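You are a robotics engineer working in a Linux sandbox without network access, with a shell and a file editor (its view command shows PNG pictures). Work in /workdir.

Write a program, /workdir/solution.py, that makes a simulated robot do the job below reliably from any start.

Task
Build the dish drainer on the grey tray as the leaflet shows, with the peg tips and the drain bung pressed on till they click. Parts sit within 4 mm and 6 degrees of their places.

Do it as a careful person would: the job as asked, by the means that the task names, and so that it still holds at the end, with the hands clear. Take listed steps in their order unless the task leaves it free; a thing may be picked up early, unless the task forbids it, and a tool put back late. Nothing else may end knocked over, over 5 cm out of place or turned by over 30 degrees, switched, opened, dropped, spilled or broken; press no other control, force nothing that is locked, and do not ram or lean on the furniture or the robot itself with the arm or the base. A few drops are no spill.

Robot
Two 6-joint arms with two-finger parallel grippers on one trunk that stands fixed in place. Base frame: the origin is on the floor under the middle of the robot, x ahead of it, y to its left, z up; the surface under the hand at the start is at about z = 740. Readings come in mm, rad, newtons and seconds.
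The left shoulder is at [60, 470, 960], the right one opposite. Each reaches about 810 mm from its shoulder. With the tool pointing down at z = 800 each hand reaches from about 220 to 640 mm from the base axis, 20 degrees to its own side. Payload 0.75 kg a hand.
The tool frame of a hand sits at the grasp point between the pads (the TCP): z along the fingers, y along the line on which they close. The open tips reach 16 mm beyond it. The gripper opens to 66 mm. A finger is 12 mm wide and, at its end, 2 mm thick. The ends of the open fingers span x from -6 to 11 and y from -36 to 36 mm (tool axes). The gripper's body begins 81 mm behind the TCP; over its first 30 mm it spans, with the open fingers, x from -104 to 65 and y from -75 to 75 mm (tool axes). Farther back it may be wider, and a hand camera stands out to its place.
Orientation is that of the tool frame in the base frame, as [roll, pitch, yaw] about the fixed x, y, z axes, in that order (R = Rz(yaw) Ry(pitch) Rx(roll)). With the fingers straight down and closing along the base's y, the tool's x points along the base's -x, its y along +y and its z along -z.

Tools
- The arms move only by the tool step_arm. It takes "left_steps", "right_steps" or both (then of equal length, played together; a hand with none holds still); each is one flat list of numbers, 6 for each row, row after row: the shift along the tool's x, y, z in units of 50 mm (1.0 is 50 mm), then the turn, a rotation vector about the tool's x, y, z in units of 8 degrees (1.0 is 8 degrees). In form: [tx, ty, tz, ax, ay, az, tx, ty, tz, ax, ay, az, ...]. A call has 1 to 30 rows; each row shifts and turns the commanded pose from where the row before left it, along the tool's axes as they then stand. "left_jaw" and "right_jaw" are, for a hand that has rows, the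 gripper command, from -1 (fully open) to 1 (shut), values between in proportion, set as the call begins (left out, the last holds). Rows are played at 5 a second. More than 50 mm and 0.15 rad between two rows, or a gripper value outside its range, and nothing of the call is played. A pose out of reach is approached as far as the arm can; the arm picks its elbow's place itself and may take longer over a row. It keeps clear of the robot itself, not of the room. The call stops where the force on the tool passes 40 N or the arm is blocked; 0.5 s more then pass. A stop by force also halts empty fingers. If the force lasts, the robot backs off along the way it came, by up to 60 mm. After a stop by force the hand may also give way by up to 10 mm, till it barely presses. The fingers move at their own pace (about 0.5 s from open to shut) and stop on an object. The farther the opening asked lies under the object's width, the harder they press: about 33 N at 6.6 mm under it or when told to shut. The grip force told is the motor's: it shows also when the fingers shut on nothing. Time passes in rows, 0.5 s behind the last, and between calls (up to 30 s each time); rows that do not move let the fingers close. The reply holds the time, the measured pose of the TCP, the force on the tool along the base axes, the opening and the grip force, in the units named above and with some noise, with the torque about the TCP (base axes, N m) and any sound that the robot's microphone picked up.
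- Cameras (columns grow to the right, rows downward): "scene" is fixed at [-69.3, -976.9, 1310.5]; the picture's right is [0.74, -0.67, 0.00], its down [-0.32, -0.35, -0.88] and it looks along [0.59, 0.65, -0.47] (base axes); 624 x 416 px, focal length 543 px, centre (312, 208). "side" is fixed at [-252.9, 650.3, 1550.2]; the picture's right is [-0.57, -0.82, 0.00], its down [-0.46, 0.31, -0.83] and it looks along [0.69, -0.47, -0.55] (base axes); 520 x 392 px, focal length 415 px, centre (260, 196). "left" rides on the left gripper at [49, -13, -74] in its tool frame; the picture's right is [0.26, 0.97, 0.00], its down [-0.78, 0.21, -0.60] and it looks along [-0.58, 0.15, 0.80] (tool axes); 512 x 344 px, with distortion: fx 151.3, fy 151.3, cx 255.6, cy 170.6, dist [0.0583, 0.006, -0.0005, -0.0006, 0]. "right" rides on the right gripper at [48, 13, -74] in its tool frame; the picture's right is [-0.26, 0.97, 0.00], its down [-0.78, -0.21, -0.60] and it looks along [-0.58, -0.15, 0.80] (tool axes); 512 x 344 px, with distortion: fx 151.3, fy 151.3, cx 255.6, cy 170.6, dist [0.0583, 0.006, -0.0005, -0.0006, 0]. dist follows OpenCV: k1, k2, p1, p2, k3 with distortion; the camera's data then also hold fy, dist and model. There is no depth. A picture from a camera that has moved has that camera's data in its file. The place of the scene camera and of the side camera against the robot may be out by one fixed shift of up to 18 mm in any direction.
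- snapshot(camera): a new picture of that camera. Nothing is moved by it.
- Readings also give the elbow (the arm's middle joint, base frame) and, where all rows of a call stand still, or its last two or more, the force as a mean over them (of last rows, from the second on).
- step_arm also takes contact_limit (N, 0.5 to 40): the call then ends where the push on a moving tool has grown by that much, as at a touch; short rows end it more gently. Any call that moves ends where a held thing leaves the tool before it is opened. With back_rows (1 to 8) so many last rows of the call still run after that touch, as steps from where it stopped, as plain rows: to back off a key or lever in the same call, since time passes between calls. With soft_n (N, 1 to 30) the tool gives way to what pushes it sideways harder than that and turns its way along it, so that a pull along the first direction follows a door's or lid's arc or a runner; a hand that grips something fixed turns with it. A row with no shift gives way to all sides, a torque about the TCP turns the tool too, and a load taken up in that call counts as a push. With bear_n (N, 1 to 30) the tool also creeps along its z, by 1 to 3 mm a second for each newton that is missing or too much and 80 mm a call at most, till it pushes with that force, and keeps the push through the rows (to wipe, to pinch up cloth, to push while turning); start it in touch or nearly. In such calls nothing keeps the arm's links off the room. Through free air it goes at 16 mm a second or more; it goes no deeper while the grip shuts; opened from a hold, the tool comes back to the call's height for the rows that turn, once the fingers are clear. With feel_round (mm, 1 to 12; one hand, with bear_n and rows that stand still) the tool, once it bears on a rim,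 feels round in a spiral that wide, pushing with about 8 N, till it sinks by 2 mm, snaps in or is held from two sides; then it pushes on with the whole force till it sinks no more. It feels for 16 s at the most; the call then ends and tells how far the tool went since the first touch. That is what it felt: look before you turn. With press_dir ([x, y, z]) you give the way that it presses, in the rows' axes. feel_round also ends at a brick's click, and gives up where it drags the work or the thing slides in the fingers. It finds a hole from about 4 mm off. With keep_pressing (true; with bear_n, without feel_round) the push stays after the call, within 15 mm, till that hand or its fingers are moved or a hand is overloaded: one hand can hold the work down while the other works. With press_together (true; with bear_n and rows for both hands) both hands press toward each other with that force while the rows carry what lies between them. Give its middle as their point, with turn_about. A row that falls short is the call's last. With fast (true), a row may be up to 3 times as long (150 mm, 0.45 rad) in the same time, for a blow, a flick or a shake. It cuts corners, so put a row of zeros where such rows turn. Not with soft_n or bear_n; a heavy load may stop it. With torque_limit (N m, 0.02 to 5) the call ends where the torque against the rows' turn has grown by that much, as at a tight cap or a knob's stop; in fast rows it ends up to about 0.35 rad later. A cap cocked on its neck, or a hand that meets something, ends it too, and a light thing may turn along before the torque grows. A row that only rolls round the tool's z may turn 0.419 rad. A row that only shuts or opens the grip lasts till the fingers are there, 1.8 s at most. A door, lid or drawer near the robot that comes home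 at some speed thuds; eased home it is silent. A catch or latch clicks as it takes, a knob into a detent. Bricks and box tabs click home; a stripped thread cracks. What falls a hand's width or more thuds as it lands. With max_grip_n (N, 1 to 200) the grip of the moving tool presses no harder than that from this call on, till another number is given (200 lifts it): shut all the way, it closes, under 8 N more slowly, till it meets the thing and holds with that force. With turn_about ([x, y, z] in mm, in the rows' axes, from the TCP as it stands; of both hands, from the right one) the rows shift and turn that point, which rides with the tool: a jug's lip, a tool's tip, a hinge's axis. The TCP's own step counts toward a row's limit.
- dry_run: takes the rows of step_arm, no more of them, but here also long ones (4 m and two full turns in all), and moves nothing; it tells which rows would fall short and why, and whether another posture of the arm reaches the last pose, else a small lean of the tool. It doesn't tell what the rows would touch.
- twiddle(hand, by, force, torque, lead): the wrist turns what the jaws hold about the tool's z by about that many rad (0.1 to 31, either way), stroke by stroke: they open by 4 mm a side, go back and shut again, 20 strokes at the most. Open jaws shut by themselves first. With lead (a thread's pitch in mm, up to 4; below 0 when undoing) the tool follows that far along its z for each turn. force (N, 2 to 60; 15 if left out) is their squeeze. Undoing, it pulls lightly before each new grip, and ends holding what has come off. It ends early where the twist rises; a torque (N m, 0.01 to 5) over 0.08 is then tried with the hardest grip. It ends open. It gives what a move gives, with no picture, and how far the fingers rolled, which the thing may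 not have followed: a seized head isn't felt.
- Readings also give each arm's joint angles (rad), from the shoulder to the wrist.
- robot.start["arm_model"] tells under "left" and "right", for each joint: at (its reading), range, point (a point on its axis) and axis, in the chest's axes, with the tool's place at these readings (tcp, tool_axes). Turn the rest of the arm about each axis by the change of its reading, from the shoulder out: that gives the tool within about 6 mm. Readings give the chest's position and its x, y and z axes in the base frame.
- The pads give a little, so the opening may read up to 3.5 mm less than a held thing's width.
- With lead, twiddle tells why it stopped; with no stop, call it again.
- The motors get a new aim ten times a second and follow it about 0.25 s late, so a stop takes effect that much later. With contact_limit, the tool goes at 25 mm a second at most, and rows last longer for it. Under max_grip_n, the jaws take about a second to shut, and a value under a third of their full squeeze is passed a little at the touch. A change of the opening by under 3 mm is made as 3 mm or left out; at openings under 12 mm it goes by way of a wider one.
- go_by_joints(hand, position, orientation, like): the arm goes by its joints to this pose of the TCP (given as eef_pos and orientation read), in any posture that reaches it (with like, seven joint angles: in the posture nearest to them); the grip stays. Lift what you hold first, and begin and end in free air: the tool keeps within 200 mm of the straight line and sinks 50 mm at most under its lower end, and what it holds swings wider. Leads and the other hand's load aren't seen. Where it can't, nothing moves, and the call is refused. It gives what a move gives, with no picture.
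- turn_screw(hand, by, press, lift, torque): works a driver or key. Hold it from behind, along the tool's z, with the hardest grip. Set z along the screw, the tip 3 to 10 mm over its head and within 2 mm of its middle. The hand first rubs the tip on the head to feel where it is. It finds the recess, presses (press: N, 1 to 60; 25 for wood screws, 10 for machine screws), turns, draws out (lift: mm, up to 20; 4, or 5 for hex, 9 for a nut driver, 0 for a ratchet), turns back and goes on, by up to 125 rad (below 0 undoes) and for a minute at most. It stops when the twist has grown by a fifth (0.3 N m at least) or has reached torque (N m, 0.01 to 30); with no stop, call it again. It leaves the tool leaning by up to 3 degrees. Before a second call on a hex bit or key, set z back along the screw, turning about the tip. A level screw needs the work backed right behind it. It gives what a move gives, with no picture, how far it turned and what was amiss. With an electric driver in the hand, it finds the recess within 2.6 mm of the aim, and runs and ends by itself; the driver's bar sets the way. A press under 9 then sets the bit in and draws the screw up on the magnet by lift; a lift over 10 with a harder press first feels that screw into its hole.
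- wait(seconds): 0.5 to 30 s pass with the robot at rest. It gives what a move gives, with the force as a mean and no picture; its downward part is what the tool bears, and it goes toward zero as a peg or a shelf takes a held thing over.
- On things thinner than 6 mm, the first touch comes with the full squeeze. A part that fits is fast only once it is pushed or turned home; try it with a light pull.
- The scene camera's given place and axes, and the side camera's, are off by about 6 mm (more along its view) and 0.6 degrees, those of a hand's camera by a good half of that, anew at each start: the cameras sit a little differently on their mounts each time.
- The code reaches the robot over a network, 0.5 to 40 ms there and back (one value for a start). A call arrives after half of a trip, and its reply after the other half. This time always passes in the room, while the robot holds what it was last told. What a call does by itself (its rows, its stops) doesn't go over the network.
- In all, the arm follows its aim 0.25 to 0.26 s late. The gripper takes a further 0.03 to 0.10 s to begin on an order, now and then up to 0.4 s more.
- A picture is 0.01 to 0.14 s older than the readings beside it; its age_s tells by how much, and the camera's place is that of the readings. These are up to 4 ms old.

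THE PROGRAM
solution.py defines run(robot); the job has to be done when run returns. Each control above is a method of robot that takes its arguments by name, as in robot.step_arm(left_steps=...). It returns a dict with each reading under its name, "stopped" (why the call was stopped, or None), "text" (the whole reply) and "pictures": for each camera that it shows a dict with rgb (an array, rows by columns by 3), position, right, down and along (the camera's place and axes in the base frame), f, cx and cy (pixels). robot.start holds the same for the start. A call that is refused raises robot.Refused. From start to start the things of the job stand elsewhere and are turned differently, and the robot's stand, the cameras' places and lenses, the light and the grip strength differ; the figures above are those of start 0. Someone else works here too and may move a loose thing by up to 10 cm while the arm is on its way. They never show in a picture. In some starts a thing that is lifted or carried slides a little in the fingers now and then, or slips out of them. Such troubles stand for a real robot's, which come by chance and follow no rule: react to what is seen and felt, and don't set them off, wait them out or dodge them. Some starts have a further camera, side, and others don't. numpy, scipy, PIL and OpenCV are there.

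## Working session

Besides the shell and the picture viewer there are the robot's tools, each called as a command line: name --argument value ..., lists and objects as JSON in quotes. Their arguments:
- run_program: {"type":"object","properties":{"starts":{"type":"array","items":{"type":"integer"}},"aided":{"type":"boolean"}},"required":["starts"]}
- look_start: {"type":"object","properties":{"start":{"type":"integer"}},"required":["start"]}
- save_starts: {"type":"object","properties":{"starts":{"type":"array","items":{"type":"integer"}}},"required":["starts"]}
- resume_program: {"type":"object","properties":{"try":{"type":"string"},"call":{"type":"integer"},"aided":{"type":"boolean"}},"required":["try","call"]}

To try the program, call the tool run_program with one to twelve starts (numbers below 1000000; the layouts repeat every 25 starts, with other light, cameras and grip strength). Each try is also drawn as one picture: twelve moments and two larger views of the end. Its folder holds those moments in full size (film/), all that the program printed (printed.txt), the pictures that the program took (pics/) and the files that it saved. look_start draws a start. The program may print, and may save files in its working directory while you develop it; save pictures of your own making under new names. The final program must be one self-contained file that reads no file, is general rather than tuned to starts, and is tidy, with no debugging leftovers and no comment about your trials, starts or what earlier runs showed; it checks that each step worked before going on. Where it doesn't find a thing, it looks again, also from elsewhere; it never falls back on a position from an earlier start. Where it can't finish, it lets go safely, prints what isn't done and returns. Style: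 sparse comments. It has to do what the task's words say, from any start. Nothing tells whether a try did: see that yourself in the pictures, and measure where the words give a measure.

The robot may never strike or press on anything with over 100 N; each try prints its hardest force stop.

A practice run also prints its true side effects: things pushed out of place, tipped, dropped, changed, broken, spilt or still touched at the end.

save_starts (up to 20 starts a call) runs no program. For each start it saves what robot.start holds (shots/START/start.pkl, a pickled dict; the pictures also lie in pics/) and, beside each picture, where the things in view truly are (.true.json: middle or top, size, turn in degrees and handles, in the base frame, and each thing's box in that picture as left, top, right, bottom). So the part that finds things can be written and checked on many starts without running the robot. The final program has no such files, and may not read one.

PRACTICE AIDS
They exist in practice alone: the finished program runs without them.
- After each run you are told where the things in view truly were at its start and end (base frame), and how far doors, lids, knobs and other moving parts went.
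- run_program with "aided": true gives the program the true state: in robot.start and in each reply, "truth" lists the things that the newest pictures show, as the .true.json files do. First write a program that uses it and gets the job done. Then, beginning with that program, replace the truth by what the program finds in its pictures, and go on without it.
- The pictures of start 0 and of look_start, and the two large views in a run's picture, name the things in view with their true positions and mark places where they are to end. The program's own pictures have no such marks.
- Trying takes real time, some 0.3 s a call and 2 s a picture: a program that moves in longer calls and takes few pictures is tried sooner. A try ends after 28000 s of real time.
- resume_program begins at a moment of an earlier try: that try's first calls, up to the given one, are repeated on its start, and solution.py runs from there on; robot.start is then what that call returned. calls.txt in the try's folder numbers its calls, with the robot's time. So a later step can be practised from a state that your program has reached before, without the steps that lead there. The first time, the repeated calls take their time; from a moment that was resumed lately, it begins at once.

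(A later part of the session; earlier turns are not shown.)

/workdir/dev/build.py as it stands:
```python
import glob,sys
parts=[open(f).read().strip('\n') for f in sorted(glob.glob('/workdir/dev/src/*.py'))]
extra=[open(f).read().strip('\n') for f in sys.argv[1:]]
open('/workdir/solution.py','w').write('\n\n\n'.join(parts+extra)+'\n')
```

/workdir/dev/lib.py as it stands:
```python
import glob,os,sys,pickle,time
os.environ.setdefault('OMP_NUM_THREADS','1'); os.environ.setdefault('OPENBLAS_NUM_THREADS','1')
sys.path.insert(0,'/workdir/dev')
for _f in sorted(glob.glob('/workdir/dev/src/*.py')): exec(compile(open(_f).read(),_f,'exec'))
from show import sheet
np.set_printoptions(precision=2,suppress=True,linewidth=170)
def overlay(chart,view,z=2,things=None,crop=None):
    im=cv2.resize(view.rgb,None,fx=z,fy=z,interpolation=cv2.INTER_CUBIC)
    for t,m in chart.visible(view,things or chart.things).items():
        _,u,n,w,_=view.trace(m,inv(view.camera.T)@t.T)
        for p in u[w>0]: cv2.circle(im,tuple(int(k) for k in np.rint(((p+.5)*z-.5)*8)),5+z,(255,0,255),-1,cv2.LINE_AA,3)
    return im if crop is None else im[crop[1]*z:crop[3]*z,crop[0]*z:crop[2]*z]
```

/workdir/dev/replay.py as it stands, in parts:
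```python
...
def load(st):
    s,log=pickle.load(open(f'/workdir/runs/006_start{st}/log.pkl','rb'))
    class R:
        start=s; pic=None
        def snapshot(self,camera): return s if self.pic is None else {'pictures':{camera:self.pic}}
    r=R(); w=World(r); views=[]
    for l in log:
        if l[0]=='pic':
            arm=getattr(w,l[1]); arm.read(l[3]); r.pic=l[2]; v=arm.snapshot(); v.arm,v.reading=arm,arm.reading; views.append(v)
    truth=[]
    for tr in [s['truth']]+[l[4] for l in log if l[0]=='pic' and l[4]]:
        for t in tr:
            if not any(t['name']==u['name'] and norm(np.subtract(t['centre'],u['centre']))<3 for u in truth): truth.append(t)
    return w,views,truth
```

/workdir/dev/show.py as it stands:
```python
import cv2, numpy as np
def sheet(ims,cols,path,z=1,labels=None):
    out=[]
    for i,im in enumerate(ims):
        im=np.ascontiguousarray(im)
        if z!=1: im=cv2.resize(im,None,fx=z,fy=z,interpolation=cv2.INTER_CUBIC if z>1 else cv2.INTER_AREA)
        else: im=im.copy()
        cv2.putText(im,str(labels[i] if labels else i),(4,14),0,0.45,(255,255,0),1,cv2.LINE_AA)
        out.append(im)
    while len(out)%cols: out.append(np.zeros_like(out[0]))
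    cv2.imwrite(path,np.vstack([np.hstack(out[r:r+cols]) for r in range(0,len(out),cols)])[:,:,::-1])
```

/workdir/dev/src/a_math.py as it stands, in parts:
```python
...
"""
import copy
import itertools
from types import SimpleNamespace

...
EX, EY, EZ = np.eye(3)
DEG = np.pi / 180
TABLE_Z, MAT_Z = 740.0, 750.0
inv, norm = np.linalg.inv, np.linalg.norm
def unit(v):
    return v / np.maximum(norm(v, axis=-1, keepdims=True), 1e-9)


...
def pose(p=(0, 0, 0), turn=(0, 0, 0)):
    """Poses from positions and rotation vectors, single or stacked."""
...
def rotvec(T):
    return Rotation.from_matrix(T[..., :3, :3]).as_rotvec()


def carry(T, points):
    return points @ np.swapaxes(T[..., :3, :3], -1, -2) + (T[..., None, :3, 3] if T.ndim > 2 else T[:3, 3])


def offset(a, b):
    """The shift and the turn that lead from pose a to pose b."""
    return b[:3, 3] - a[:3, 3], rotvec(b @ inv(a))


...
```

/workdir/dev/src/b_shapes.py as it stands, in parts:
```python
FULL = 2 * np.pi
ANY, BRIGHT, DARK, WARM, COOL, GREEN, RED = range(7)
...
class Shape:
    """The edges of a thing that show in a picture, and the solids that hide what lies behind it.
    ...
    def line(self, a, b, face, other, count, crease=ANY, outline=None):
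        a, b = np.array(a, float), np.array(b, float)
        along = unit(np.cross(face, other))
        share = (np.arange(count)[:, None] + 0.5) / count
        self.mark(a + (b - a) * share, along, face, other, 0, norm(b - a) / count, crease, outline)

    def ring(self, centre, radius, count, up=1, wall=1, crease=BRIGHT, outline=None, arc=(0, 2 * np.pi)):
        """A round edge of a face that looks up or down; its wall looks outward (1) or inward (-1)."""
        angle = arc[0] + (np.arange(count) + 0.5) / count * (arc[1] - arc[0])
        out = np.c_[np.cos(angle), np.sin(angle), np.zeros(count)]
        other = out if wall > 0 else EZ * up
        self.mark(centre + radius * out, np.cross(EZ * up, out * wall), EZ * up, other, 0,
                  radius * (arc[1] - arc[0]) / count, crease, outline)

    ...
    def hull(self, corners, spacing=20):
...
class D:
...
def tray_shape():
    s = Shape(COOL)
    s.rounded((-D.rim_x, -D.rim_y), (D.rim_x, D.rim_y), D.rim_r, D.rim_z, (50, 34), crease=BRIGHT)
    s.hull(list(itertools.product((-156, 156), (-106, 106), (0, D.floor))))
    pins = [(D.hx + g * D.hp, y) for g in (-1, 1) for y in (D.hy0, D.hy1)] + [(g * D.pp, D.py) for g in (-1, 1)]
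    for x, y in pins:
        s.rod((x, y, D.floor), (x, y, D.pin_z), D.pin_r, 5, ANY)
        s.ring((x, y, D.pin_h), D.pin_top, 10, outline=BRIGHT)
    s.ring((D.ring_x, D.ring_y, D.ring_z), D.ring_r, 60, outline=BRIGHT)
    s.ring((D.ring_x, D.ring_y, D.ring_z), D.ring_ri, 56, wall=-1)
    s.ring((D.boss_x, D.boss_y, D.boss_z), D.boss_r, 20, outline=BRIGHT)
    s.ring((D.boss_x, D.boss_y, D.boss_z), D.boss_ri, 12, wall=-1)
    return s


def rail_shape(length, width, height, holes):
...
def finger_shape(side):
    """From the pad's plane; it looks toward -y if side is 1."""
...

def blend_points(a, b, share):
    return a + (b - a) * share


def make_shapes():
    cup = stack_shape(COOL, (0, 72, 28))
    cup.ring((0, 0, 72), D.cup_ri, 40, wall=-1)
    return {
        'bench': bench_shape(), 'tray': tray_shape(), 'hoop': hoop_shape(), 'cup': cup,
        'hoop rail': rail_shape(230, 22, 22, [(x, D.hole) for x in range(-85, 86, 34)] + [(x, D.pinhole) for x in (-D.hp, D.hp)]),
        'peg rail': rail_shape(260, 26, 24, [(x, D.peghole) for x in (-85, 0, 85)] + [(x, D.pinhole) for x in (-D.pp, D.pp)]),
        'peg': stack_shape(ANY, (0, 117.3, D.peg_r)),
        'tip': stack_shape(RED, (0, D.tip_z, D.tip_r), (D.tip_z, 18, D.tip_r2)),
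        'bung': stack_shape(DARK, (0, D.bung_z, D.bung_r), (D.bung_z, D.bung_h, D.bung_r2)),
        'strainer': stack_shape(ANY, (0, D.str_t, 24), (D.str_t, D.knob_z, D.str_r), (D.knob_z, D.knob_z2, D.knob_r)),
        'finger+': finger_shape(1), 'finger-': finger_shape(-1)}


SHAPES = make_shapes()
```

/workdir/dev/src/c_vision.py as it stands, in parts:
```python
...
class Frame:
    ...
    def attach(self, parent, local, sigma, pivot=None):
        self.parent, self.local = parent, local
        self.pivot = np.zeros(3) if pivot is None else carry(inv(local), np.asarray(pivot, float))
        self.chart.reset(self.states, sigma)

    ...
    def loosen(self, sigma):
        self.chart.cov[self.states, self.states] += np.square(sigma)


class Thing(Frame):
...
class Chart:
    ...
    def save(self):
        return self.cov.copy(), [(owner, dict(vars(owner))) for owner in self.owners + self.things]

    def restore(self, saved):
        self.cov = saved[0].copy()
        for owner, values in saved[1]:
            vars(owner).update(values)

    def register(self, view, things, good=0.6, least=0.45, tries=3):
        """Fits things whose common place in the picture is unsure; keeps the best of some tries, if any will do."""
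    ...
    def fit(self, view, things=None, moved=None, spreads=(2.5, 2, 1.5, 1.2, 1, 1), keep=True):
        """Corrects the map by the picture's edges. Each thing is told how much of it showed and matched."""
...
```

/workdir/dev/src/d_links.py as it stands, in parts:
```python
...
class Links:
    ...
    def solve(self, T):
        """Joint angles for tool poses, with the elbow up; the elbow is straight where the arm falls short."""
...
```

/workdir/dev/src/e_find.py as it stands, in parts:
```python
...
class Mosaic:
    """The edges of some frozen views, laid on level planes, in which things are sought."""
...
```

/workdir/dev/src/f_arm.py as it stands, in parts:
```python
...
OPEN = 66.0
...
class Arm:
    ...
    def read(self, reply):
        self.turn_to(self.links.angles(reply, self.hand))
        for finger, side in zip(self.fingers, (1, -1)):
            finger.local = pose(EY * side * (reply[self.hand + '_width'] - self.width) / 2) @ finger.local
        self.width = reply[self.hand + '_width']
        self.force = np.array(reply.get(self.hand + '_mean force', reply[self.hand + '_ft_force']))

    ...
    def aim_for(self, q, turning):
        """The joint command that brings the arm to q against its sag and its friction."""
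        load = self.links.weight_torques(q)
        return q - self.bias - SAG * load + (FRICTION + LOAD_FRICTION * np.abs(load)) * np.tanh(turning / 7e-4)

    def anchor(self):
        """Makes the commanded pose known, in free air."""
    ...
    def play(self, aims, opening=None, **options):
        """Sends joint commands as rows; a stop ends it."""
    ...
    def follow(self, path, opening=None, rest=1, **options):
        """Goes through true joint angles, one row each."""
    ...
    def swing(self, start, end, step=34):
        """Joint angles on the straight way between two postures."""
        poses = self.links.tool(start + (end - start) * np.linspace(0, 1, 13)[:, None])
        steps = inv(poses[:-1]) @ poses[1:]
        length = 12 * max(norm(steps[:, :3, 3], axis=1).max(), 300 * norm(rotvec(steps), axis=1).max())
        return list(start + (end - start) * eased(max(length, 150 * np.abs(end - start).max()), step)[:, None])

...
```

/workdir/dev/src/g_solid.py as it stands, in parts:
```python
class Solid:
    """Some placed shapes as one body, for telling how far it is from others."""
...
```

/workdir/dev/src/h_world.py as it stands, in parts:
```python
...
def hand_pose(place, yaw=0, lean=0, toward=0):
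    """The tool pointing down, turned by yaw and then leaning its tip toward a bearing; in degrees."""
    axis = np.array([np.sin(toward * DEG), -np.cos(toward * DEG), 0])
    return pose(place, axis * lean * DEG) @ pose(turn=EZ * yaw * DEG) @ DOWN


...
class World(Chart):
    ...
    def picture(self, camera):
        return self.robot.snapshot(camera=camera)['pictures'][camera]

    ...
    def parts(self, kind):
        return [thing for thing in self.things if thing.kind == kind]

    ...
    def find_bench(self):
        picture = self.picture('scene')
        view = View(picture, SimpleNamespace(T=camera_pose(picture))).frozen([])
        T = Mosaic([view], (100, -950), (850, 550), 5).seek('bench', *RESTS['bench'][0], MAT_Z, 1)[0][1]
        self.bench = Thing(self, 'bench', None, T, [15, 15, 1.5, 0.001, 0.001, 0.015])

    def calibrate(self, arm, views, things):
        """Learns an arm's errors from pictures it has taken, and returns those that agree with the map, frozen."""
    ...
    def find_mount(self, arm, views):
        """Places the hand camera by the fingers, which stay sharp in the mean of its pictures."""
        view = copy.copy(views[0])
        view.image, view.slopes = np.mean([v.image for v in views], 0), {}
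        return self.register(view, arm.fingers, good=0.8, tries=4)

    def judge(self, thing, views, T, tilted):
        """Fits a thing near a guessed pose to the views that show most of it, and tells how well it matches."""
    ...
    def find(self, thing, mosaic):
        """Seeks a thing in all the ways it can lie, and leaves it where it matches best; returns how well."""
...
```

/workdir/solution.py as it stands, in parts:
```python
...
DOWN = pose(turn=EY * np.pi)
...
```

```bash
cd /workdir && python - <<'E'
import re
p='dev/src/b_shapes.py'; s=open(p).read()
s=s.replace('''    s.ring((D.boss_x, D.boss_y, D.boss_z), D.boss_ri, 12, wall=-1)
    return s
''','''    s.ring((D.boss_x, D.boss_y, D.boss_z), D.boss_ri, 12, wall=-1)
    s.probes = np.vstack([s.probes, s.marks[:, :4] * [1, 1, 1, 0]])
    return s
''')
s=s.replace('''def blend_points(''','''def blocks_shape(spacing, *blocks):
    s = Shape(ANY)
    for spans in blocks:
        s.hull(list(itertools.product(*spans)), spacing)
    return s


def room_shape():
    """The table, the mat and the leaflet, from the middle of the hoops."""
    s = blocks_shape(1e4, ((-330, 600), (-1200, 1200), (-60, TABLE_Z - MAT_Z)), ((D.mat_x0, D.mat_x1), (D.mat_y0, D.mat_y1), (-20, 0)))
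    s.hull([(x, y, z) for x, z in ((115, -10), (400, -10), (255, 280), (400, 280)) for y in (-480, 50)], 1e4)
    return s


def blend_points(''')
s=s.replace('''        'finger+': finger_shape(1), 'finger-': finger_shape(-1)}''','''        'finger+': finger_shape(1), 'finger-': finger_shape(-1), 'room': room_shape(),
        'stand': blocks_shape(1e4, ((-200, 195), (-660, 660), (600, 840))),
        'palm': blocks_shape(25, ((-42, 39), (-80, 80), (-150, -77)), ((-110, -30), (-30, 30), (-150, -77)),
                             ((30, 72), (-38, 38), (-118, -63)), ((-50, 50), (-50, 50), (-245, -150)))}''')
open(p,'w').write(s)
E
cat > dev/src/i_plan.py <<'E'
PLAY = 16.0
BACK = pose(-EZ * 45)
NEVER = 1e3


def placed(kind, T):
    return SimpleNamespace(T=T, shape=SHAPES[kind])


def hand_parts(opening, T=np.eye(4)):
    return [placed('palm', T), placed('finger+', T @ pose(EY * opening / 2)), placed('finger-', T @ pose(-EY * opening / 2))]


@functools.lru_cache(None)
def hand_solid(opening):
    return Solid(hand_parts(opening))


def make_grips(kind, depth, spots, rolls, leans):
    """Ways to pinch a thing. A spot is a point, the axis round which the hand may roll, the width there and a cost."""
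    grips, body = [], Solid([placed(kind, pose())])
    for (point, axis, width, cost), roll, lean in itertools.product(spots, rolls, leans):
        T = pose(point, np.multiply(axis, roll * DEG)) @ pose(turn=EY * lean * DEG) @ DOWN @ pose(-EZ * depth)
        opening = min(width + PLAY, OPEN)
        if min(body.gap(hand_solid(opening), T @ pose(-EZ * back)) for back in (0, 15)) > 2:
            slant = min(abs(lean), 180 - abs(lean))
            cost += (slant / 60) ** 2 + max(lean, 0) / 60 * (lean < 90) + (kind == 'hoop') * (roll / 35) ** 2
            grips.append(SimpleNamespace(T=T, width=width, opening=opening, cost=cost, depth=depth))
    return grips


def round_grips(kind, depth, *spots):
    return make_grips(kind, depth, [(EZ * z, EX, width, cost) for z, width, cost in spots], [0], range(-165, 181, 15))


def rail_grips(kind, width, height):
    spots = [((x, 0, height / 2), EX, width, (x / 45) ** 2) for x in (0, -30, 30, -60, 60)]
    return make_grips(kind, 9, spots, (0, 90, 180, 270), range(-45, 46, 15))


HOOP_SPOTS = [((0, 0, 88), EX, 6, 0)] + [spot for side in (1, -1) for spot in (
    ((18 * side, 0, 88), EX, 6, 0.3), ((41.2 * side, 0, 81.2), unit(EX - EZ * side), 6, 1.0), ((48 * side, 0, 52), EZ, 6, 1.5))]
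GRIPS = {'hoop rail': rail_grips('hoop rail', 22, 22), 'peg rail': rail_grips('peg rail', 26, 24),
         'hoop': make_grips('hoop', 7, HOOP_SPOTS, (0, -20, 20, -40, 40, -60, 60), range(-75, 76, 15)),
         'peg': round_grips('peg', 7, (102, 12, 0), (72, 12, 0.1), (42, 12, 0.4)),
         'tip': round_grips('tip', 10, (9.5, 20, 0), (12, 20, 0.3)), 'bung': round_grips('bung', 10, (10, 24, 0)),
         'cup': round_grips('cup', 8, (56, 56, 0), (40, 56, 0.3)), 'strainer': round_grips('strainer', 10, (84, 16, 0))}
TURNS = {kind: pose(turn=EZ * np.linspace(0, FULL, 2 if kind in ('hoop', 'hoop rail', 'peg rail') else 24, endpoint=False)[:, None])
         for kind in GRIPS}
MEETINGS = pose(np.array(list(itertools.product((340, 420), (-50, 0, 50), (950, 1010))))[np.arange(900) % 12],
                Rotation.random(900, random_state=1).as_rotvec())


def strain(arm, tools):
    """How awkward tool poses are for an arm; NEVER if it cannot take them."""
    links = arm.links
    q = links.solve(tools)
    reach = norm(tools[..., :3, 3] - tools[..., :3, 2] * links.palm - links.shoulder, axis=-1)
    spare = np.minimum(q - np.maximum(links.low, [-9, -9, -9, -1.9, 0.2, -9]), np.minimum(links.high, [9, 9, 2.7, 1.9, 9, 9]) - q).min(-1)
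    cost = (np.maximum(reach - 520, 0) / 60) ** 2 + (np.maximum(0.5 - spare, 0) / 0.35) ** 2 + 0.1 * q[..., 3] ** 2 + 0.04 * q[..., 5] ** 2
    return np.where((reach < 592) & (spare > 0.1), cost, NEVER)


def crowding(gap):
    return NEVER if gap < 1.2 else max(5 - gap, 0) ** 2 / 20


def raised(T, height):
    return pose(EZ * height) @ T


class Planner(World):
    """Finds grips, hand-overs and routes that keep clear of everything."""

    def scene(self, arm=None, without=()):
        """All that the arm could touch; with no arm, all but the hands and their loads."""
        loads = [a.held for a in self.arms if arm in (a, None)]
        things = [t for t in self.things if t.margin < 0 and t not in loads and t not in without]
        hands = [part for other in self.arms if arm not in (other, None) for part in hand_parts(other.width, other.T)]
        return Solid(things + hands + [placed('room', self.bench.T), placed('stand', pose())])

    def offers(self, arm, thing, T, rise):
        """For each grip on the thing at pose T: what it costs the arm, and the tool's best pose."""
        grips, scene = GRIPS[thing.kind], self.scene(without=[thing])
        tools = T @ TURNS[thing.kind] @ np.array([grip.T for grip in grips])[:, None]
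        awkward = np.max([strain(arm, t) for t in (tools, tools @ BACK, raised(tools, rise))], 0) + NEVER * (tools[..., 2, 2] > -0.2)
        costs, best = np.full(len(grips), NEVER), tools[:, 0].copy()
        for i, grip in enumerate(grips):
            for j in np.argsort(awkward[i]):
                tool, cost = tools[i, j], awkward[i, j]
                if cost >= costs[i]:
                    break
                for way in (tool, tool @ pose(-EZ * 20), raised(tool, 20), tool @ BACK):
                    if cost < costs[i]:
                        cost += crowding(scene.gap(hand_solid(grip.opening), way))
                if cost < costs[i]:
                    costs[i], best[i] = cost, tool
        return costs + [grip.cost for grip in grips], best

    def passes(self, kind, giver, holds, giving, taker, taking):
        """Yields hand-overs, cheapest pairs of grips first: cost, both grips' numbers and both tools' poses."""
        grips, turns, scene = GRIPS[kind], TURNS[kind][::1 + (len(TURNS[kind]) > 2)], self.scene()
        mine, theirs = np.argsort(giving)[:min((giving < NEVER).sum(), 60)], np.argsort(taking)[:min((taking < NEVER).sum(), 60)]
        if not len(mine) or not len(theirs):
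            return
        between = inv(np.array([holds[i].T for i in mine]))[:, None, None] @ turns @ np.array([grips[k].T for k in theirs])[:, None]
        costs = giving[mine, None, None] + taking[theirs, None] + 2 * np.maximum(between[..., 2, 2] + 0.3, 0) ** 2
        costs += NEVER * (between[..., 2, 2] > 0.5)
        for flat in np.argsort(costs, axis=None)[:min((costs < NEVER).sum(), 1500)]:
            at = np.unravel_index(flat, costs.shape)
            i, k = mine[at[0]], theirs[at[1]]
            gap = hand_solid(holds[i].opening).gap(hand_solid(grips[k].opening), between[at])
            if gap < 3:
                continue
            first = MEETINGS @ pose(-between[at][:3, 3] / 2)
            second = first @ between[at]
            awkward = sum(np.maximum(strain(arm, t), strain(arm, t @ BACK)) for arm, t in ((giver, first), (taker, second)))
            awkward += 0.5 * (1 - (first @ inv(holds[i].T))[:, 2, 2])
            for j in np.argsort(awkward)[:min((awkward < NEVER).sum(), 4)]:
                load = Solid(hand_parts(OPEN) + [placed(kind, inv(holds[i].T))])
                if min(scene.gap(load, first[j]), scene.gap(hand_solid(OPEN), second[j])) > 25:
                    yield costs[at] + awkward[j] + max(14 - gap, 0) ** 2 / 60, i, k, first[j], second[j]
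                    break

    def plan(self, thing, goal, rise, twice=False):
        """The cheapest way to get the thing to the goal: who takes it how, and the first hand-over if one is needed."""
        grips, plans = GRIPS[thing.kind], []
        setting = {arm: self.offers(arm, thing, goal, rise) for arm in self.arms}
        holder = next((arm for arm in self.arms if arm.held is thing), None)
        for arm, other in (self.arms, self.arms[::-1]):
            if holder is other:
                continue
            if holder:
                holds, giving, tools = [arm.grip], np.zeros(1), [arm.T]
                onward = self.offers(arm, thing, goal, rise, holds)[0]
            else:
                holds, (giving, tools), onward = grips, self.offers(arm, thing, thing.T, 30), setting[arm][0]
            i = np.argmin(giving + onward)
            plans.append(SimpleNamespace(cost=giving[i] + onward[i], arm=arm, grip=holds[i], tool=tools[i], passing=None))
            if plans[-1].cost < 4:
                continue
            options = []
            if twice:
                for option in self.passes(thing.kind, arm, holds, giving, other, np.array([grip.cost for grip in grips])):
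                    for back in itertools.islice(self.passes(thing.kind, other, [grips[option[2]]], np.zeros(1), arm, setting[arm][0]), 1):
                        options.append((option[0] + back[0],) + option[1:])
                    if len(options) > 5:
                        break
            elif thing.kind not in ('tip', 'bung') or thing.T[2, 2] < 0.5:
                options = itertools.islice(self.passes(thing.kind, arm, holds, giving, other, setting[other][0]), 20)
            for cost, i, k, first, second in options:
                passing = SimpleNamespace(taker=other, grip=grips[k], giving=first, taking=second)
                plans.append(SimpleNamespace(cost=cost + 3, arm=arm, grip=holds[i], tool=tools[i], passing=passing))
        best = min(plans, key=lambda plan: plan.cost)
        return best if best.cost < NEVER else None

    def route(self, arm, goal, opening):
        """Joint angles that lead the hand and its load to the goal's, clear of the scene, or None."""
        load = [placed(arm.held.kind, arm.held.local)] if arm.held else []
        body, scene, links = Solid(hand_parts(opening) + load), self.scene(arm), arm.links
        ends = links.tool(np.array([arm.q, goal]))
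        room = [min(scene.gap(body, T), 25) for T in ends]

        def clear(path):
            tools = links.tool(np.array(path))
            away = [norm(tools[:, :3, 3] - T[:3, 3], axis=1) for T in ends]
            needed = np.minimum(np.minimum(room[0] + 0.2 * away[0], room[1] + 0.2 * away[1]) - 3, 22)
            return all(scene.gap(body, T) > least for T, least in zip(tools, needed))

        def stops(T, q):
            found = []
            for up, back in ((50, 0), (40, 50), (100, 0), (90, 70), (160, 30), (140, 120), (230, 100)):
                via = raised(T, up) @ pose(-EZ * back)
                way = via[:3, 3] - via[:3, 2] * links.palm - links.shoulder
                via = links.solve(pose(-unit(way) * max(norm(way) - 585, 0)) @ via)
                via[4] = max(via[4], 0.3)
                if strain(arm, links.tool(via)) < NEVER and clear(arm.swing(q, via, 15)):
                    found.append((up + back, via))
            return found

        if clear(arm.swing(arm.q, goal, 15)):
            return arm.swing(arm.q, goal)
        outs, ins = [(0, arm.q)] + stops(ends[0], arm.q), [(0, goal)] + stops(ends[1], goal)
        for (_, a), (_, b) in sorted(itertools.product(outs, ins), key=lambda pair: pair[0][0] + pair[1][0])[1:]:
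            if clear(arm.swing(a, b, 15)):
                return [q for start, end in ((arm.q, a), (a, b), (b, goal)) if start is not end for q in arm.swing(start, end)]
E
python - <<'E'
p='/workdir/dev/src/i_plan.py'; s=open(p).read()
s=s.replace("def offers(self, arm, thing, T, rise):","def offers(self, arm, thing, T, rise, grips=None):").replace("grips, scene = GRIPS[thing.kind], self.scene(without=[thing])","grips, scene = grips or GRIPS[thing.kind], self.scene(without=[thing])")
open(p,'w').write(s)
p='/workdir/dev/src/a_math.py'; s=open(p).read()
s=s.replace("import copy\n","import copy\nimport functools\n"); open(p,'w').write(s)
E
cat > dev/p1.py <<'E'
import sys; sys.path.insert(0,'/workdir/dev')
from lib import *
import json
NAME={'drainer tray':'tray','cutlery cup':'cup','lift out strainer':'strainer','peg tip':'tip'}
def world(st):
    s=pickle.load(open(f'shots/{st}/start.pkl','rb'))
    class R:
        start=s
        def snapshot(self,camera): return s
    w=Planner(R()); T={}
    for f in glob.glob(f'shots/{st}/pics/*.true.json'):
        d=json.load(open(f)); d=d if isinstance(d,list) else d.get('things',d)
        for t in d: T[(t['name'],tuple(np.round(t['centre'])))]=t
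    T=list(T.values()); H=[t for t in T if t['name']=='plate hoop']
    w.bench=Thing(w,'bench',None,pose((*np.mean([t['centre'] for t in H],0)[:2],750),EZ*(H[0]['yaw']+90)*DEG),[1]*6)
    for kind,slots in (('hoop',HOOP_SLOTS),('peg',PEG_SLOTS)):
        for S in slots: Thing(w,kind,w.bench,S,[1]*6)
    for t in T:
        k=NAME.get(t['name'],t['name'])
        if k in LOOSE or k=='tray':
            R_=pose(t['centre'],EZ*t['yaw']*DEG)@pose(turn=EX*t['tilt']*DEG)
            x=Thing(w,k,None,R_@pose(-SHAPES[k].middle),[1]*6)
    w.tray=w.parts('tray')[0]
    for p in ((-230,100,0),(-200,20,0))[:3-len(w.parts('tip'))]: Thing(w,'tip',w.bench,pose(p),[1]*6)
    Thing(w,'bung',w.bench,pose((-235,-640,0)),[1]*6)
    return w
def goals(w):
    T=w.tray.T
    for y in (D.hy1,D.hy0): yield 'hoop rail',T@pose((D.hx,y,4))
    yield 'peg rail',T@pose((0,D.py,4))
    for x in range(-85,86,34): yield 'hoop',T@pose((D.hx+x,-28,8),EZ*np.pi/2)
    for x in (-85,0,85): yield 'peg',T@pose((x,D.py,8))
    for x in (-85,0,85): yield 'tip',T@pose((x,D.py,114))
    yield 'bung',T@pose((D.boss_x,D.boss_y,5))
    yield 'cup',T@pose((D.ring_x,D.ring_y,4))
    yield 'strainer',T@pose((D.ring_x,D.ring_y,7))
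if __name__=='__main__':
  print({k:len(g) for k,g in GRIPS.items()})
  for st in map(int,sys.argv[1:]):
    w=world(st); done=[]; out=[]; t0=time.time()
    for kind,G in goals(w):
        t=min([t for t in w.parts(kind) if t not in done],key=lambda t:t.T[1,3]); done.append(t)
        p=w.plan(t,G,30); tw=''
        if p is None and 'rail' in kind: p=w.plan(t,G,30,True); tw='2'
        out.append(kind[0]+('r' if 'rail' in kind else '')+':'+('--' if p is None else f"{p.arm.hand[0].upper()}{'>' if p.passing else ''}{tw}{p.cost:.0f}"))
        t.attach(None,G,[1]*6)
    print(st,*out,f'{time.time()-t0:.0f}s',flush=True)
E
time python dev/p1.py 0 11
```

```text
{'hoop rail': 116, 'peg rail': 112, 'hoop': 403, 'peg': 66, 'tip': 48, 'bung': 24, 'cup': 48, 'strainer': 19}
0 hr:R0 hr:R0 pr:R0 h:R3 h:R4 h:R5 h:L>7 h:L>7 h:L>7 p:R0 p:R1 p:R2 t:R1 t:R1 t:R3 b:R1 c:R1 s:R0 13s
11 hr:R1 hr:R4 pr:R0 h:L>7 h:L>7 h:L>7 h:L>6 h:L>7 h:L6 p:R4 p:L>6 p:L>6 t:R1 t:-- t:-- b:R1 c:R0 s:R0 12s
real	0m26.359s
user	0m26.205s
sys	0m0.148s
```

```bash
cd /workdir && (python dev/p1.py 1 2 3 4 5 6 7 8 9 10 12 > /tmp/a.txt & python dev/p1.py 13 14 15 16 17 18 19 20 21 22 23 24 > /tmp/b.txt; wait); cat /tmp/a.txt /tmp/b.txt
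```

```text
{'hoop rail': 116, 'peg rail': 112, 'hoop': 403, 'peg': 66, 'tip': 48, 'bung': 24, 'cup': 48, 'strainer': 19}
1 hr:R0 hr:R0 pr:R1 h:R4 h:R5 h:L>7 h:L>7 h:L>7 h:L>7 p:R1 p:R2 p:R5 t:L3 t:-- t:-- b:-- c:R0 s:R0 21s
2 hr:R0 hr:R0 pr:R0 h:R2 h:R4 h:R5 h:L>7 h:L>7 h:L>7 p:R0 p:R1 p:R2 t:R1 t:R1 t:R3 b:R1 c:R0 s:R0 19s
3 hr:R0 hr:R0 pr:R0 h:R3 h:R4 h:R5 h:L>7 h:L>7 h:L>7 p:R0 p:R1 p:R2 t:R1 t:R1 t:R3 b:R1 c:R0 s:R0 18s
4 hr:R0 hr:R0 pr:R1 h:L3 h:R6 h:L>7 h:L>7 h:L>7 h:L>7 p:R1 p:R2 p:R4 t:R2 t:-- t:-- b:R1 c:R0 s:R0 19s
5 hr:R0 hr:R0 pr:R0 h:R3 h:R4 h:R5 h:L>7 h:L>7 h:L>7 p:R0 p:R1 p:R2 t:R1 t:R1 t:R3 b:R1 c:R0 s:R0 18s
6 hr:R1 hr:R3 pr:R0 h:L3 h:L2 h:L2 h:L1 h:L1 h:L1 p:R2 p:L3 p:L2 t:-- t:L5 t:L3 b:R1 c:R0 s:R1 18s
7 hr:R0 hr:R0 pr:R0 h:R3 h:R4 h:R5 h:L>7 h:L>7 h:L>7 p:R0 p:R1 p:R2 t:R1 t:R1 t:R3 b:R1 c:R1 s:R0 19s
8 hr:R1 hr:R0 pr:R2 h:L2 h:L3 h:L5 h:L>7 h:L>7 h:L>7 p:R2 p:R3 p:L>6 t:R1 t:-- t:-- b:R1 c:R0 s:R0 20s
9 hr:R0 hr:R0 pr:R1 h:L3 h:R6 h:L>7 h:L>7 h:L>7 h:L>7 p:R1 p:R2 p:R3 t:R2 t:R3 t:-- b:R1 c:R0 s:R0 22s
10 hr:R0 hr:R>27 pr:R0 h:R3 h:R4 h:R5 h:L>7 h:L>7 h:L>7 p:R0 p:R1 p:R2 t:R1 t:R1 t:R3 b:R1 c:R1 s:R0 13s
12 hr:R0 hr:R0 pr:R0 h:R1 h:R2 h:R3 h:R4 h:R5 h:R9 p:R0 p:R1 p:R1 t:R0 t:R1 t:R3 b:R1 c:R0 s:R1 14s
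{'hoop rail': 116, 'peg rail': 112, 'hoop': 403, 'peg': 66, 'tip': 48, 'bung': 24, 'cup': 48, 'strainer': 19}
13 hr:R>29 hr:R0 pr:R0 h:R5 h:L>7 h:L>7 h:L>7 h:L>7 h:L>7 p:L1 p:L2 p:L5 t:L2 t:L3 t:-- b:-- c:R0 s:R0 21s
14 hr:R0 hr:R0 pr:R0 h:R2 h:R3 h:R4 h:R5 h:L>7 h:L>10 p:R0 p:R1 p:R2 t:R1 t:R1 t:R2 b:R1 c:R0 s:R0 19s
15 hr:R0 hr:R0 pr:R0 h:R1 h:R2 h:R3 h:R4 h:R5 h:R7 p:R0 p:R0 p:R1 t:R1 t:R1 t:R2 b:R1 c:R0 s:R0 17s
16 hr:R0 hr:R0 pr:R0 h:R1 h:R2 h:R3 h:R4 h:R5 h:R9 p:R0 p:R1 p:R1 t:R1 t:R1 t:R3 b:R1 c:R1 s:R0 21s
17 hr:R0 hr:R0 pr:R0 h:R3 h:R4 h:R5 h:L>7 h:L>7 h:L>7 p:R1 p:R1 p:R2 t:L>6 t:R1 t:R3 b:R1 c:R2 s:R0 19s
18 hr:R0 hr:R0 pr:R0 h:R2 h:R4 h:R6 h:L>7 h:L>7 h:L>7 p:R0 p:R1 p:R2 t:R2 t:-- t:L3 b:R1 c:R0 s:R0 19s
19 hr:R1 hr:R0 pr:R4 h:L1 h:L1 h:L2 h:L2 h:L3 h:L6 p:L0 p:L1 p:L1 t:L1 t:L1 t:L2 b:-- c:R2 s:R1 18s
20 hr:R0 hr:R1 pr:R0 h:R4 h:R4 h:R5 h:L>7 h:L>7 h:L>7 p:R0 p:R1 p:R2 t:R1 t:R1 t:R3 b:R1 c:R0 s:R0 20s
21 hr:R1 hr:-- pr:R2 h:L2 h:L3 h:L5 h:L>7 h:L>7 h:L>7 p:R2 p:R3 p:L>6 t:R3 t:R4 t:-- b:R1 c:R0 s:R0 22s
22 hr:R0 hr:R1 pr:R0 h:R3 h:R4 h:R6 h:L>7 h:L>7 h:L>7 p:R0 p:R1 p:R2 t:R1 t:R2 t:R3 b:R1 c:R0 s:R0 14s
23 hr:R0 hr:-- pr:R0 h:L>8 h:L>7 h:L>7 h:L>7 h:L>7 h:L>7 p:R2 p:L4 p:L2 t:R1 t:-- t:L2 b:-- c:R2 s:R1 12s
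24 hr:R>29 hr:R0 pr:R0 h:R2 h:R4 h:R5 h:R6 h:L>7 h:L>7 p:R0 p:R1 p:R2 t:R1 t:R1 t:R3 b:R1 c:R0 s:R0 11s
```

```bash
cd /workdir
cat > dev/src/j_moves.py <<'E'
class Setback(Exception):
    """A step did not work and is to be tried afresh."""


class Mover(Planner):
    """Single moves and looks."""

    def travel(self, arm, T, opening=None):
        path = self.route(arm, arm.links.solve(T), max(arm.width, opening or 0))
        if path is None:
            raise Setback('no clear way')
        if arm.follow(path, opening)['stopped']:
            raise Setback('stopped on the way')

    def glide(self, arm, T, step=12, **options):
        return arm.follow(arm.line(arm.T, T, step), **options)

    def grip(self, arm, opening, **options):
        return arm.play(arm.aim[None], opening, **options)

    def park(self, arm):
        self.travel(arm, hand_pose((300, arm.links.shoulder[1], 1060)), OPEN)

    def look(self, arm, *unsure):
        """Corrects the map by a new picture. What no longer matches is left out; unsure things are sought nearby."""
        view = arm.snapshot()
        known = [t for t in self.things if t.margin < 0 and t not in unsure]
        before = self.save()
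        self.fit(view, known)
        odd = {t: (t.match, t.shown) for t in known if t.shown > 10 and t.match < 0.4}
        if odd:
            self.restore(before)
            self.fit(view, [t for t in known if t not in odd])
        for thing, result in odd.items():
            thing.match, thing.shown = result
        for thing in unsure:
            if not self.register(view, [thing]):
                thing.match = 0
        return view

    def take_up(self, arm, thing, grip):
        """Enters in the map that the shut fingers hold the thing."""
        local = inv(arm.T) @ thing.T
        turns = inv(TURNS[thing.kind] @ grip.T)
        ideal = turns[np.argmin(norm(rotvec(local @ inv(turns)), axis=1))]
        pinch = EZ * grip.depth
        slide = pinch - carry(ideal @ inv(local), pinch)
        thing.attach(arm, pose(slide * [1, 0, 1]) @ ideal, [1.5, 0.5, 1.5, 0.03, 0.04, 0.03], pinch)
        arm.held, arm.grip = thing, copy.copy(grip)
E
cat > dev/exp/log.py <<'E'
import pickle, time
NAME={'drainer tray':'tray','cutlery cup':'cup','lift out strainer':'strainer','peg tip':'tip'}
class Tap:
    """Wraps the robot and records all."""
    def __init__(s,robot): s.r=robot; s.start=robot.start; s.log=[]; s.n=0; s.Refused=robot.Refused
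    def __getattr__(s,name):
        def f(**k):
            s.n+=1
            r=getattr(s.r,name)(**k); c=dict(r)
            if c.get('pictures'):
                c['pictures']={n:{**p,'rgb':cv2.imencode('.png',p['rgb'])[1]} for n,p in c['pictures'].items()}
            s.log.append(('call',s.n,name,k,c)); return r
        return f
    def note(s,*a): s.log.append(('note',s.n)+a)
    def dump(s): pickle.dump((s.start,s.log),open('log.pkl','wb'))
def state(w):
    return dict(things=[(t.kind,t.T,t.match,t.shown) for t in w.things],arms={a.hand:dict(T=a.T,q=a.q,bias=a.bias,camera=a.camera.T,aim=a.aim,width=a.width,held=None if a.held is None else w.things.index(a.held)) for a in w.arms})
_look=Mover.look
def look(s,arm,*u):
    v=_look(s,arm,*u); s.robot.note('look',arm.hand,state(s),[s.things.index(t) for t in u]); return v
Mover.look=look
SURVEY={'right':[((380,-230,990),0,0,0),((470,-200,960),15,15,0),((470,-60,970),70,25,60),((340,-130,930),30,0,0),((420,-330,900),-80,10,-60),((340,-520,930),-30,0,0),((510,-560,930),20,15,0),((330,-620,900),0,15,-90)],
 'left':[((380,130,1000),0,0,0),((460,130,980),-30,25,-30),((330,50,960),-70,10,-70),((400,220,960),50,20,-20),((320,200,930),0,0,0)]}
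def aided_survey(w,small=False):
    w.find_bench(); V={}
    for arm in w.arms: arm.anchor(); arm.follow(arm.swing(arm.q,arm.links.solve(hand_pose((300,arm.links.shoulder[1],1060)))),OPEN)
    for arm in w.arms[::-1]:
        V[arm]=[]
        for a in SURVEY[arm.hand]:
            arm.follow(arm.swing(arm.q,arm.links.solve(hand_pose(*a)))); V[arm].append(arm.snapshot())
        arm.follow(arm.swing(arm.q,arm.links.solve(hand_pose((300,arm.links.shoulder[1],1060)))))
        w.find_mount(arm,V[arm]); w.calibrate(arm,V[arm],[w.bench])
    c=w.bench.T[:2,3]
    fr=sum([w.calibrate(a,V[a],[w.bench]) for a in w.arms[::-1]],[])
    w.tray=Thing(w,'tray',None,pose(),[1]*6); w.find(w.tray,Mosaic(fr,c+SEARCH_LOW,c+SEARCH_HIGH,4)); w.tray.loosen([2,2,0,0,0,.01])
    for kind,slots in (('hoop',HOOP_SLOTS),('peg',PEG_SLOTS)):
        for T in slots: Thing(w,kind,w.bench,T,[.5,.5,.2,.01,.01,.005])
    fr=sum([w.calibrate(a,V[a],[t for t in w.things if t.margin<0]) for a in w.arms[::-1]],[])
    tr=[l[4]['truth'] for l in w.robot.log if l[0]=='call' and l[4].get('truth')]; seen=[]
    for t in [t for T in tr[::-1] for t in T]:
        k=NAME.get(t['name'],t['name'])
        if k in LOOSE and k!='tip' and len(w.parts(k))<LOOSE[k] and all(norm(np.subtract(t['centre'],s))>15 for s in seen):
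            seen.append(t['centre']); x=Thing(w,k,None,pose(),[1]*6)
            w.judge(x,fr,pose(t['centre'],EZ*t['yaw']*DEG)@pose(turn=EX*t['tilt']*DEG)@pose(-SHAPES[k].middle),False); x.loosen([1,1,0,0,0,.01])
    if small:
        mo=Mosaic(fr,c+SEARCH_LOW,c+SEARCH_HIGH)
        for k in ('tip','tip','tip','bung'):
            RESTS[k]=RESTS[k][:1]; w.find(Thing(w,k,None,pose(),[1]*6),mo)
    w.robot.note('surveyed',state(w))
E
cat > dev/exp/e1.py <<'E'
def f1(v): return np.round(np.asarray(v,float),1).tolist()
def err(a,b):
    s,t=offset(a,b); return f1(np.r_[s,t*1e3])
def fetch(w,t,p):
    arm=p.arm; rel=inv(t.T)@p.tool
    w.travel(arm,t.T@rel@BACK,p.grip.opening); t.loosen([2,2,.3,.005,.005,.02]); w.look(arm,t)
    if t.match<.4: raise Setback('moved')
    w.glide(arm,t.T@rel); w.look(arm); e=err(t.T@rel,arm.T)
    w.grip(arm,0); w.take_up(arm,t,p.grip); wd=arm.width; w.look(arm,t)
    w.robot.note('grasp',t.kind,e,wd,err(inv(p.grip.T),t.local))
    w.glide(arm,raised(arm.T,32),8); t.loosen([.5,.2,.5,.01,.02,.01]); w.look(arm,t)
    w.robot.note('lifted',t.kind,arm.width,t.match,t.local)
def hand_over(w,t,p):
    giver,s=p.arm,p.passing; taker=s.taker
    rel=inv(s.giving@inv(p.grip.T))@s.taking
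    TT=TURNS[t.kind]; V=inv(t.local@TT); k=np.argmin(norm(rotvec(V@inv(p.grip.T)),axis=1)); rel=TT[k]@rel
    w.travel(giver,s.giving); t.loosen([.3,.2,.3,.01,.02,.01]); w.look(giver,t)
    w.travel(taker,t.T@rel@BACK,s.grip.opening); w.look(taker,t); m=t.match
    r=w.glide(taker,t.T@rel); w.look(taker,t); w.robot.note('handover',m,t.match,err(t.T@rel,taker.T),r['text'])
    w.grip(taker,0); w.grip(giver,p.grip.opening); giver.held=None; w.take_up(taker,t,s.grip)
    w.glide(giver,giver.T@BACK); w.look(taker,t); w.robot.note('taken',taker.width,t.match,t.local); w.park(giver)
def place(w,arm,t,parent,seat,travel):
    g=copy.copy(arm.grip); g.T=inv(t.local); c,tools=w.offers(arm,t,parent.T@seat,travel+10,[g]); seat=inv(parent.T)@tools[0]@t.local
    tool=lambda h: raised(parent.T@seat,h)@inv(t.local)
    miss=lambda: err(parent.T@seat,t.T)
    w.travel(arm,tool(travel+14)); t.loosen([.3,.2,.3,.01,.02,.01]); w.look(arm,t); w.robot.note('hover',miss(),t.match)
    for i in range(4):
        w.glide(arm,tool(travel+(3 if i%2==0 else 5)),4); m0=miss()
        if i==0: w.look(arm)
        w.robot.note('near',m0,miss(),f1(arm.force))
        if norm(miss()[:2])<.6: break
    q0=arm.q; a0=arm.aim; h0=miss()[2]; T0=arm.T
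    for h in (travel-5,travel-11,0,-5,-10):
        q=arm.links.solve(raised(T0,h-h0)); path=[q0+(q-q0)*s for s in (.33,.67,1)]
        turning=q-q0; aims=np.array([arm.aim_for(x,turning) for x in path+[q,q]]); r=arm.play(aims); q0=q
        w.robot.note('down',h,miss(),f1(arm.force),r['stopped'],r['text'][-200:])
        if r['stopped']: break
    ok=miss()[2]<travel-7
    w.look(arm); w.robot.note('seated',miss(),t.match)
    if not ok:
        r=arm.play(np.array([arm.aim]*3),bear_n=8,feel_round=4,press_dir=(arm.T[:3,:3].T@-EZ).tolist()); w.robot.note('feel',miss(),r['stopped'],r['text'])
        w.look(arm,t); w.robot.note('felt',miss(),t.match); ok=miss()[2]<travel-7
    w.glide(arm,arm.T); w.grip(arm,arm.grip.opening); arm.held=None
    t.attach(parent,inv(parent.T)@t.T,[1,1,1,.02,.02,.02],carry(inv(parent.T)@t.T,np.zeros(3))); w.glide(arm,arm.T@BACK); w.look(arm,t); w.robot.note('released',t.kind,miss(),t.match)
    if r['stopped'] or not ok: arm.anchor()
    print(t.kind[:6],miss()[:3],end=' ')
    return ok
def run(robot):
    tap=Tap(robot); w=Mover(tap); done=[]
    try:
        aided_survey(w)
        jobs=[('hoop rail',pose((D.hx,y,4)),18) for y in (D.hy1,D.hy0)]+[('peg rail',pose((0,D.py,4)),18)]
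        jobs+=[('hoop',pose((D.hx+x,-28,8),EZ*np.pi/2),18) for x in (-85,-51,-17,17)]+[('peg',pose((x,D.py,8)),20) for x in (-85,0)]
        for n,(kind,seat,travel) in enumerate(jobs):
            t=sorted([t for t in w.parts(kind) if t not in done],key=lambda t:t.T[1,3])[-1 if n in(0,6) else 0]; done.append(t)
            p=w.plan(t,w.tray.T@seat,travel+10); tap.note('plan',kind,p.arm.hand,p.cost,p.grip.T,p.passing and p.passing.grip.T)
            for a in w.arms:
                if a is not p.arm and abs(a.T[1,3])<400: w.park(a)
            fetch(w,t,p); arm=p.arm
            if p.passing: hand_over(w,t,p); arm=p.passing.taker
            ok=place(w,arm,t,w.tray,seat,travel); w.tray.loosen([.5,.5,0,0,0,.003])
            if not ok and 'rail' in kind: break
    except Exception as e:
        import traceback; tap.note('error',traceback.format_exc()); print('ERR',repr(e))
    tap.dump()
E
cat > dev/notes.py <<'E'
import sys,pickle,numpy as np
np.set_printoptions(precision=2,suppress=True,linewidth=200)
def short(x):
    if isinstance(x,np.ndarray) and x.shape==(4,4):
        from scipy.spatial.transform import Rotation as R
        return f'T{x[:3,3].round(1).tolist()}z{x[:3,2].round(2).tolist()}'
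    if isinstance(x,(float,np.floating)): return f'{x:.2f}'
    if isinstance(x,dict): return '{..}'
    return str(x).replace(', ',',')
if __name__=='__main__':
    s,log=pickle.load(open(sys.argv[1]+'/log.pkl','rb')); keep=sys.argv[2:]
    for l in log:
        if l[0]=='note' and l[2]!='look' and (not keep or l[2] in keep): print(l[1],*[short(x) for x in (l[2:-1] if l[2]=='down' else l[2:])])
E
python dev/build.py dev/exp/log.py dev/exp/e1.py && python -c "import solution"
```

```text
(no output)
```

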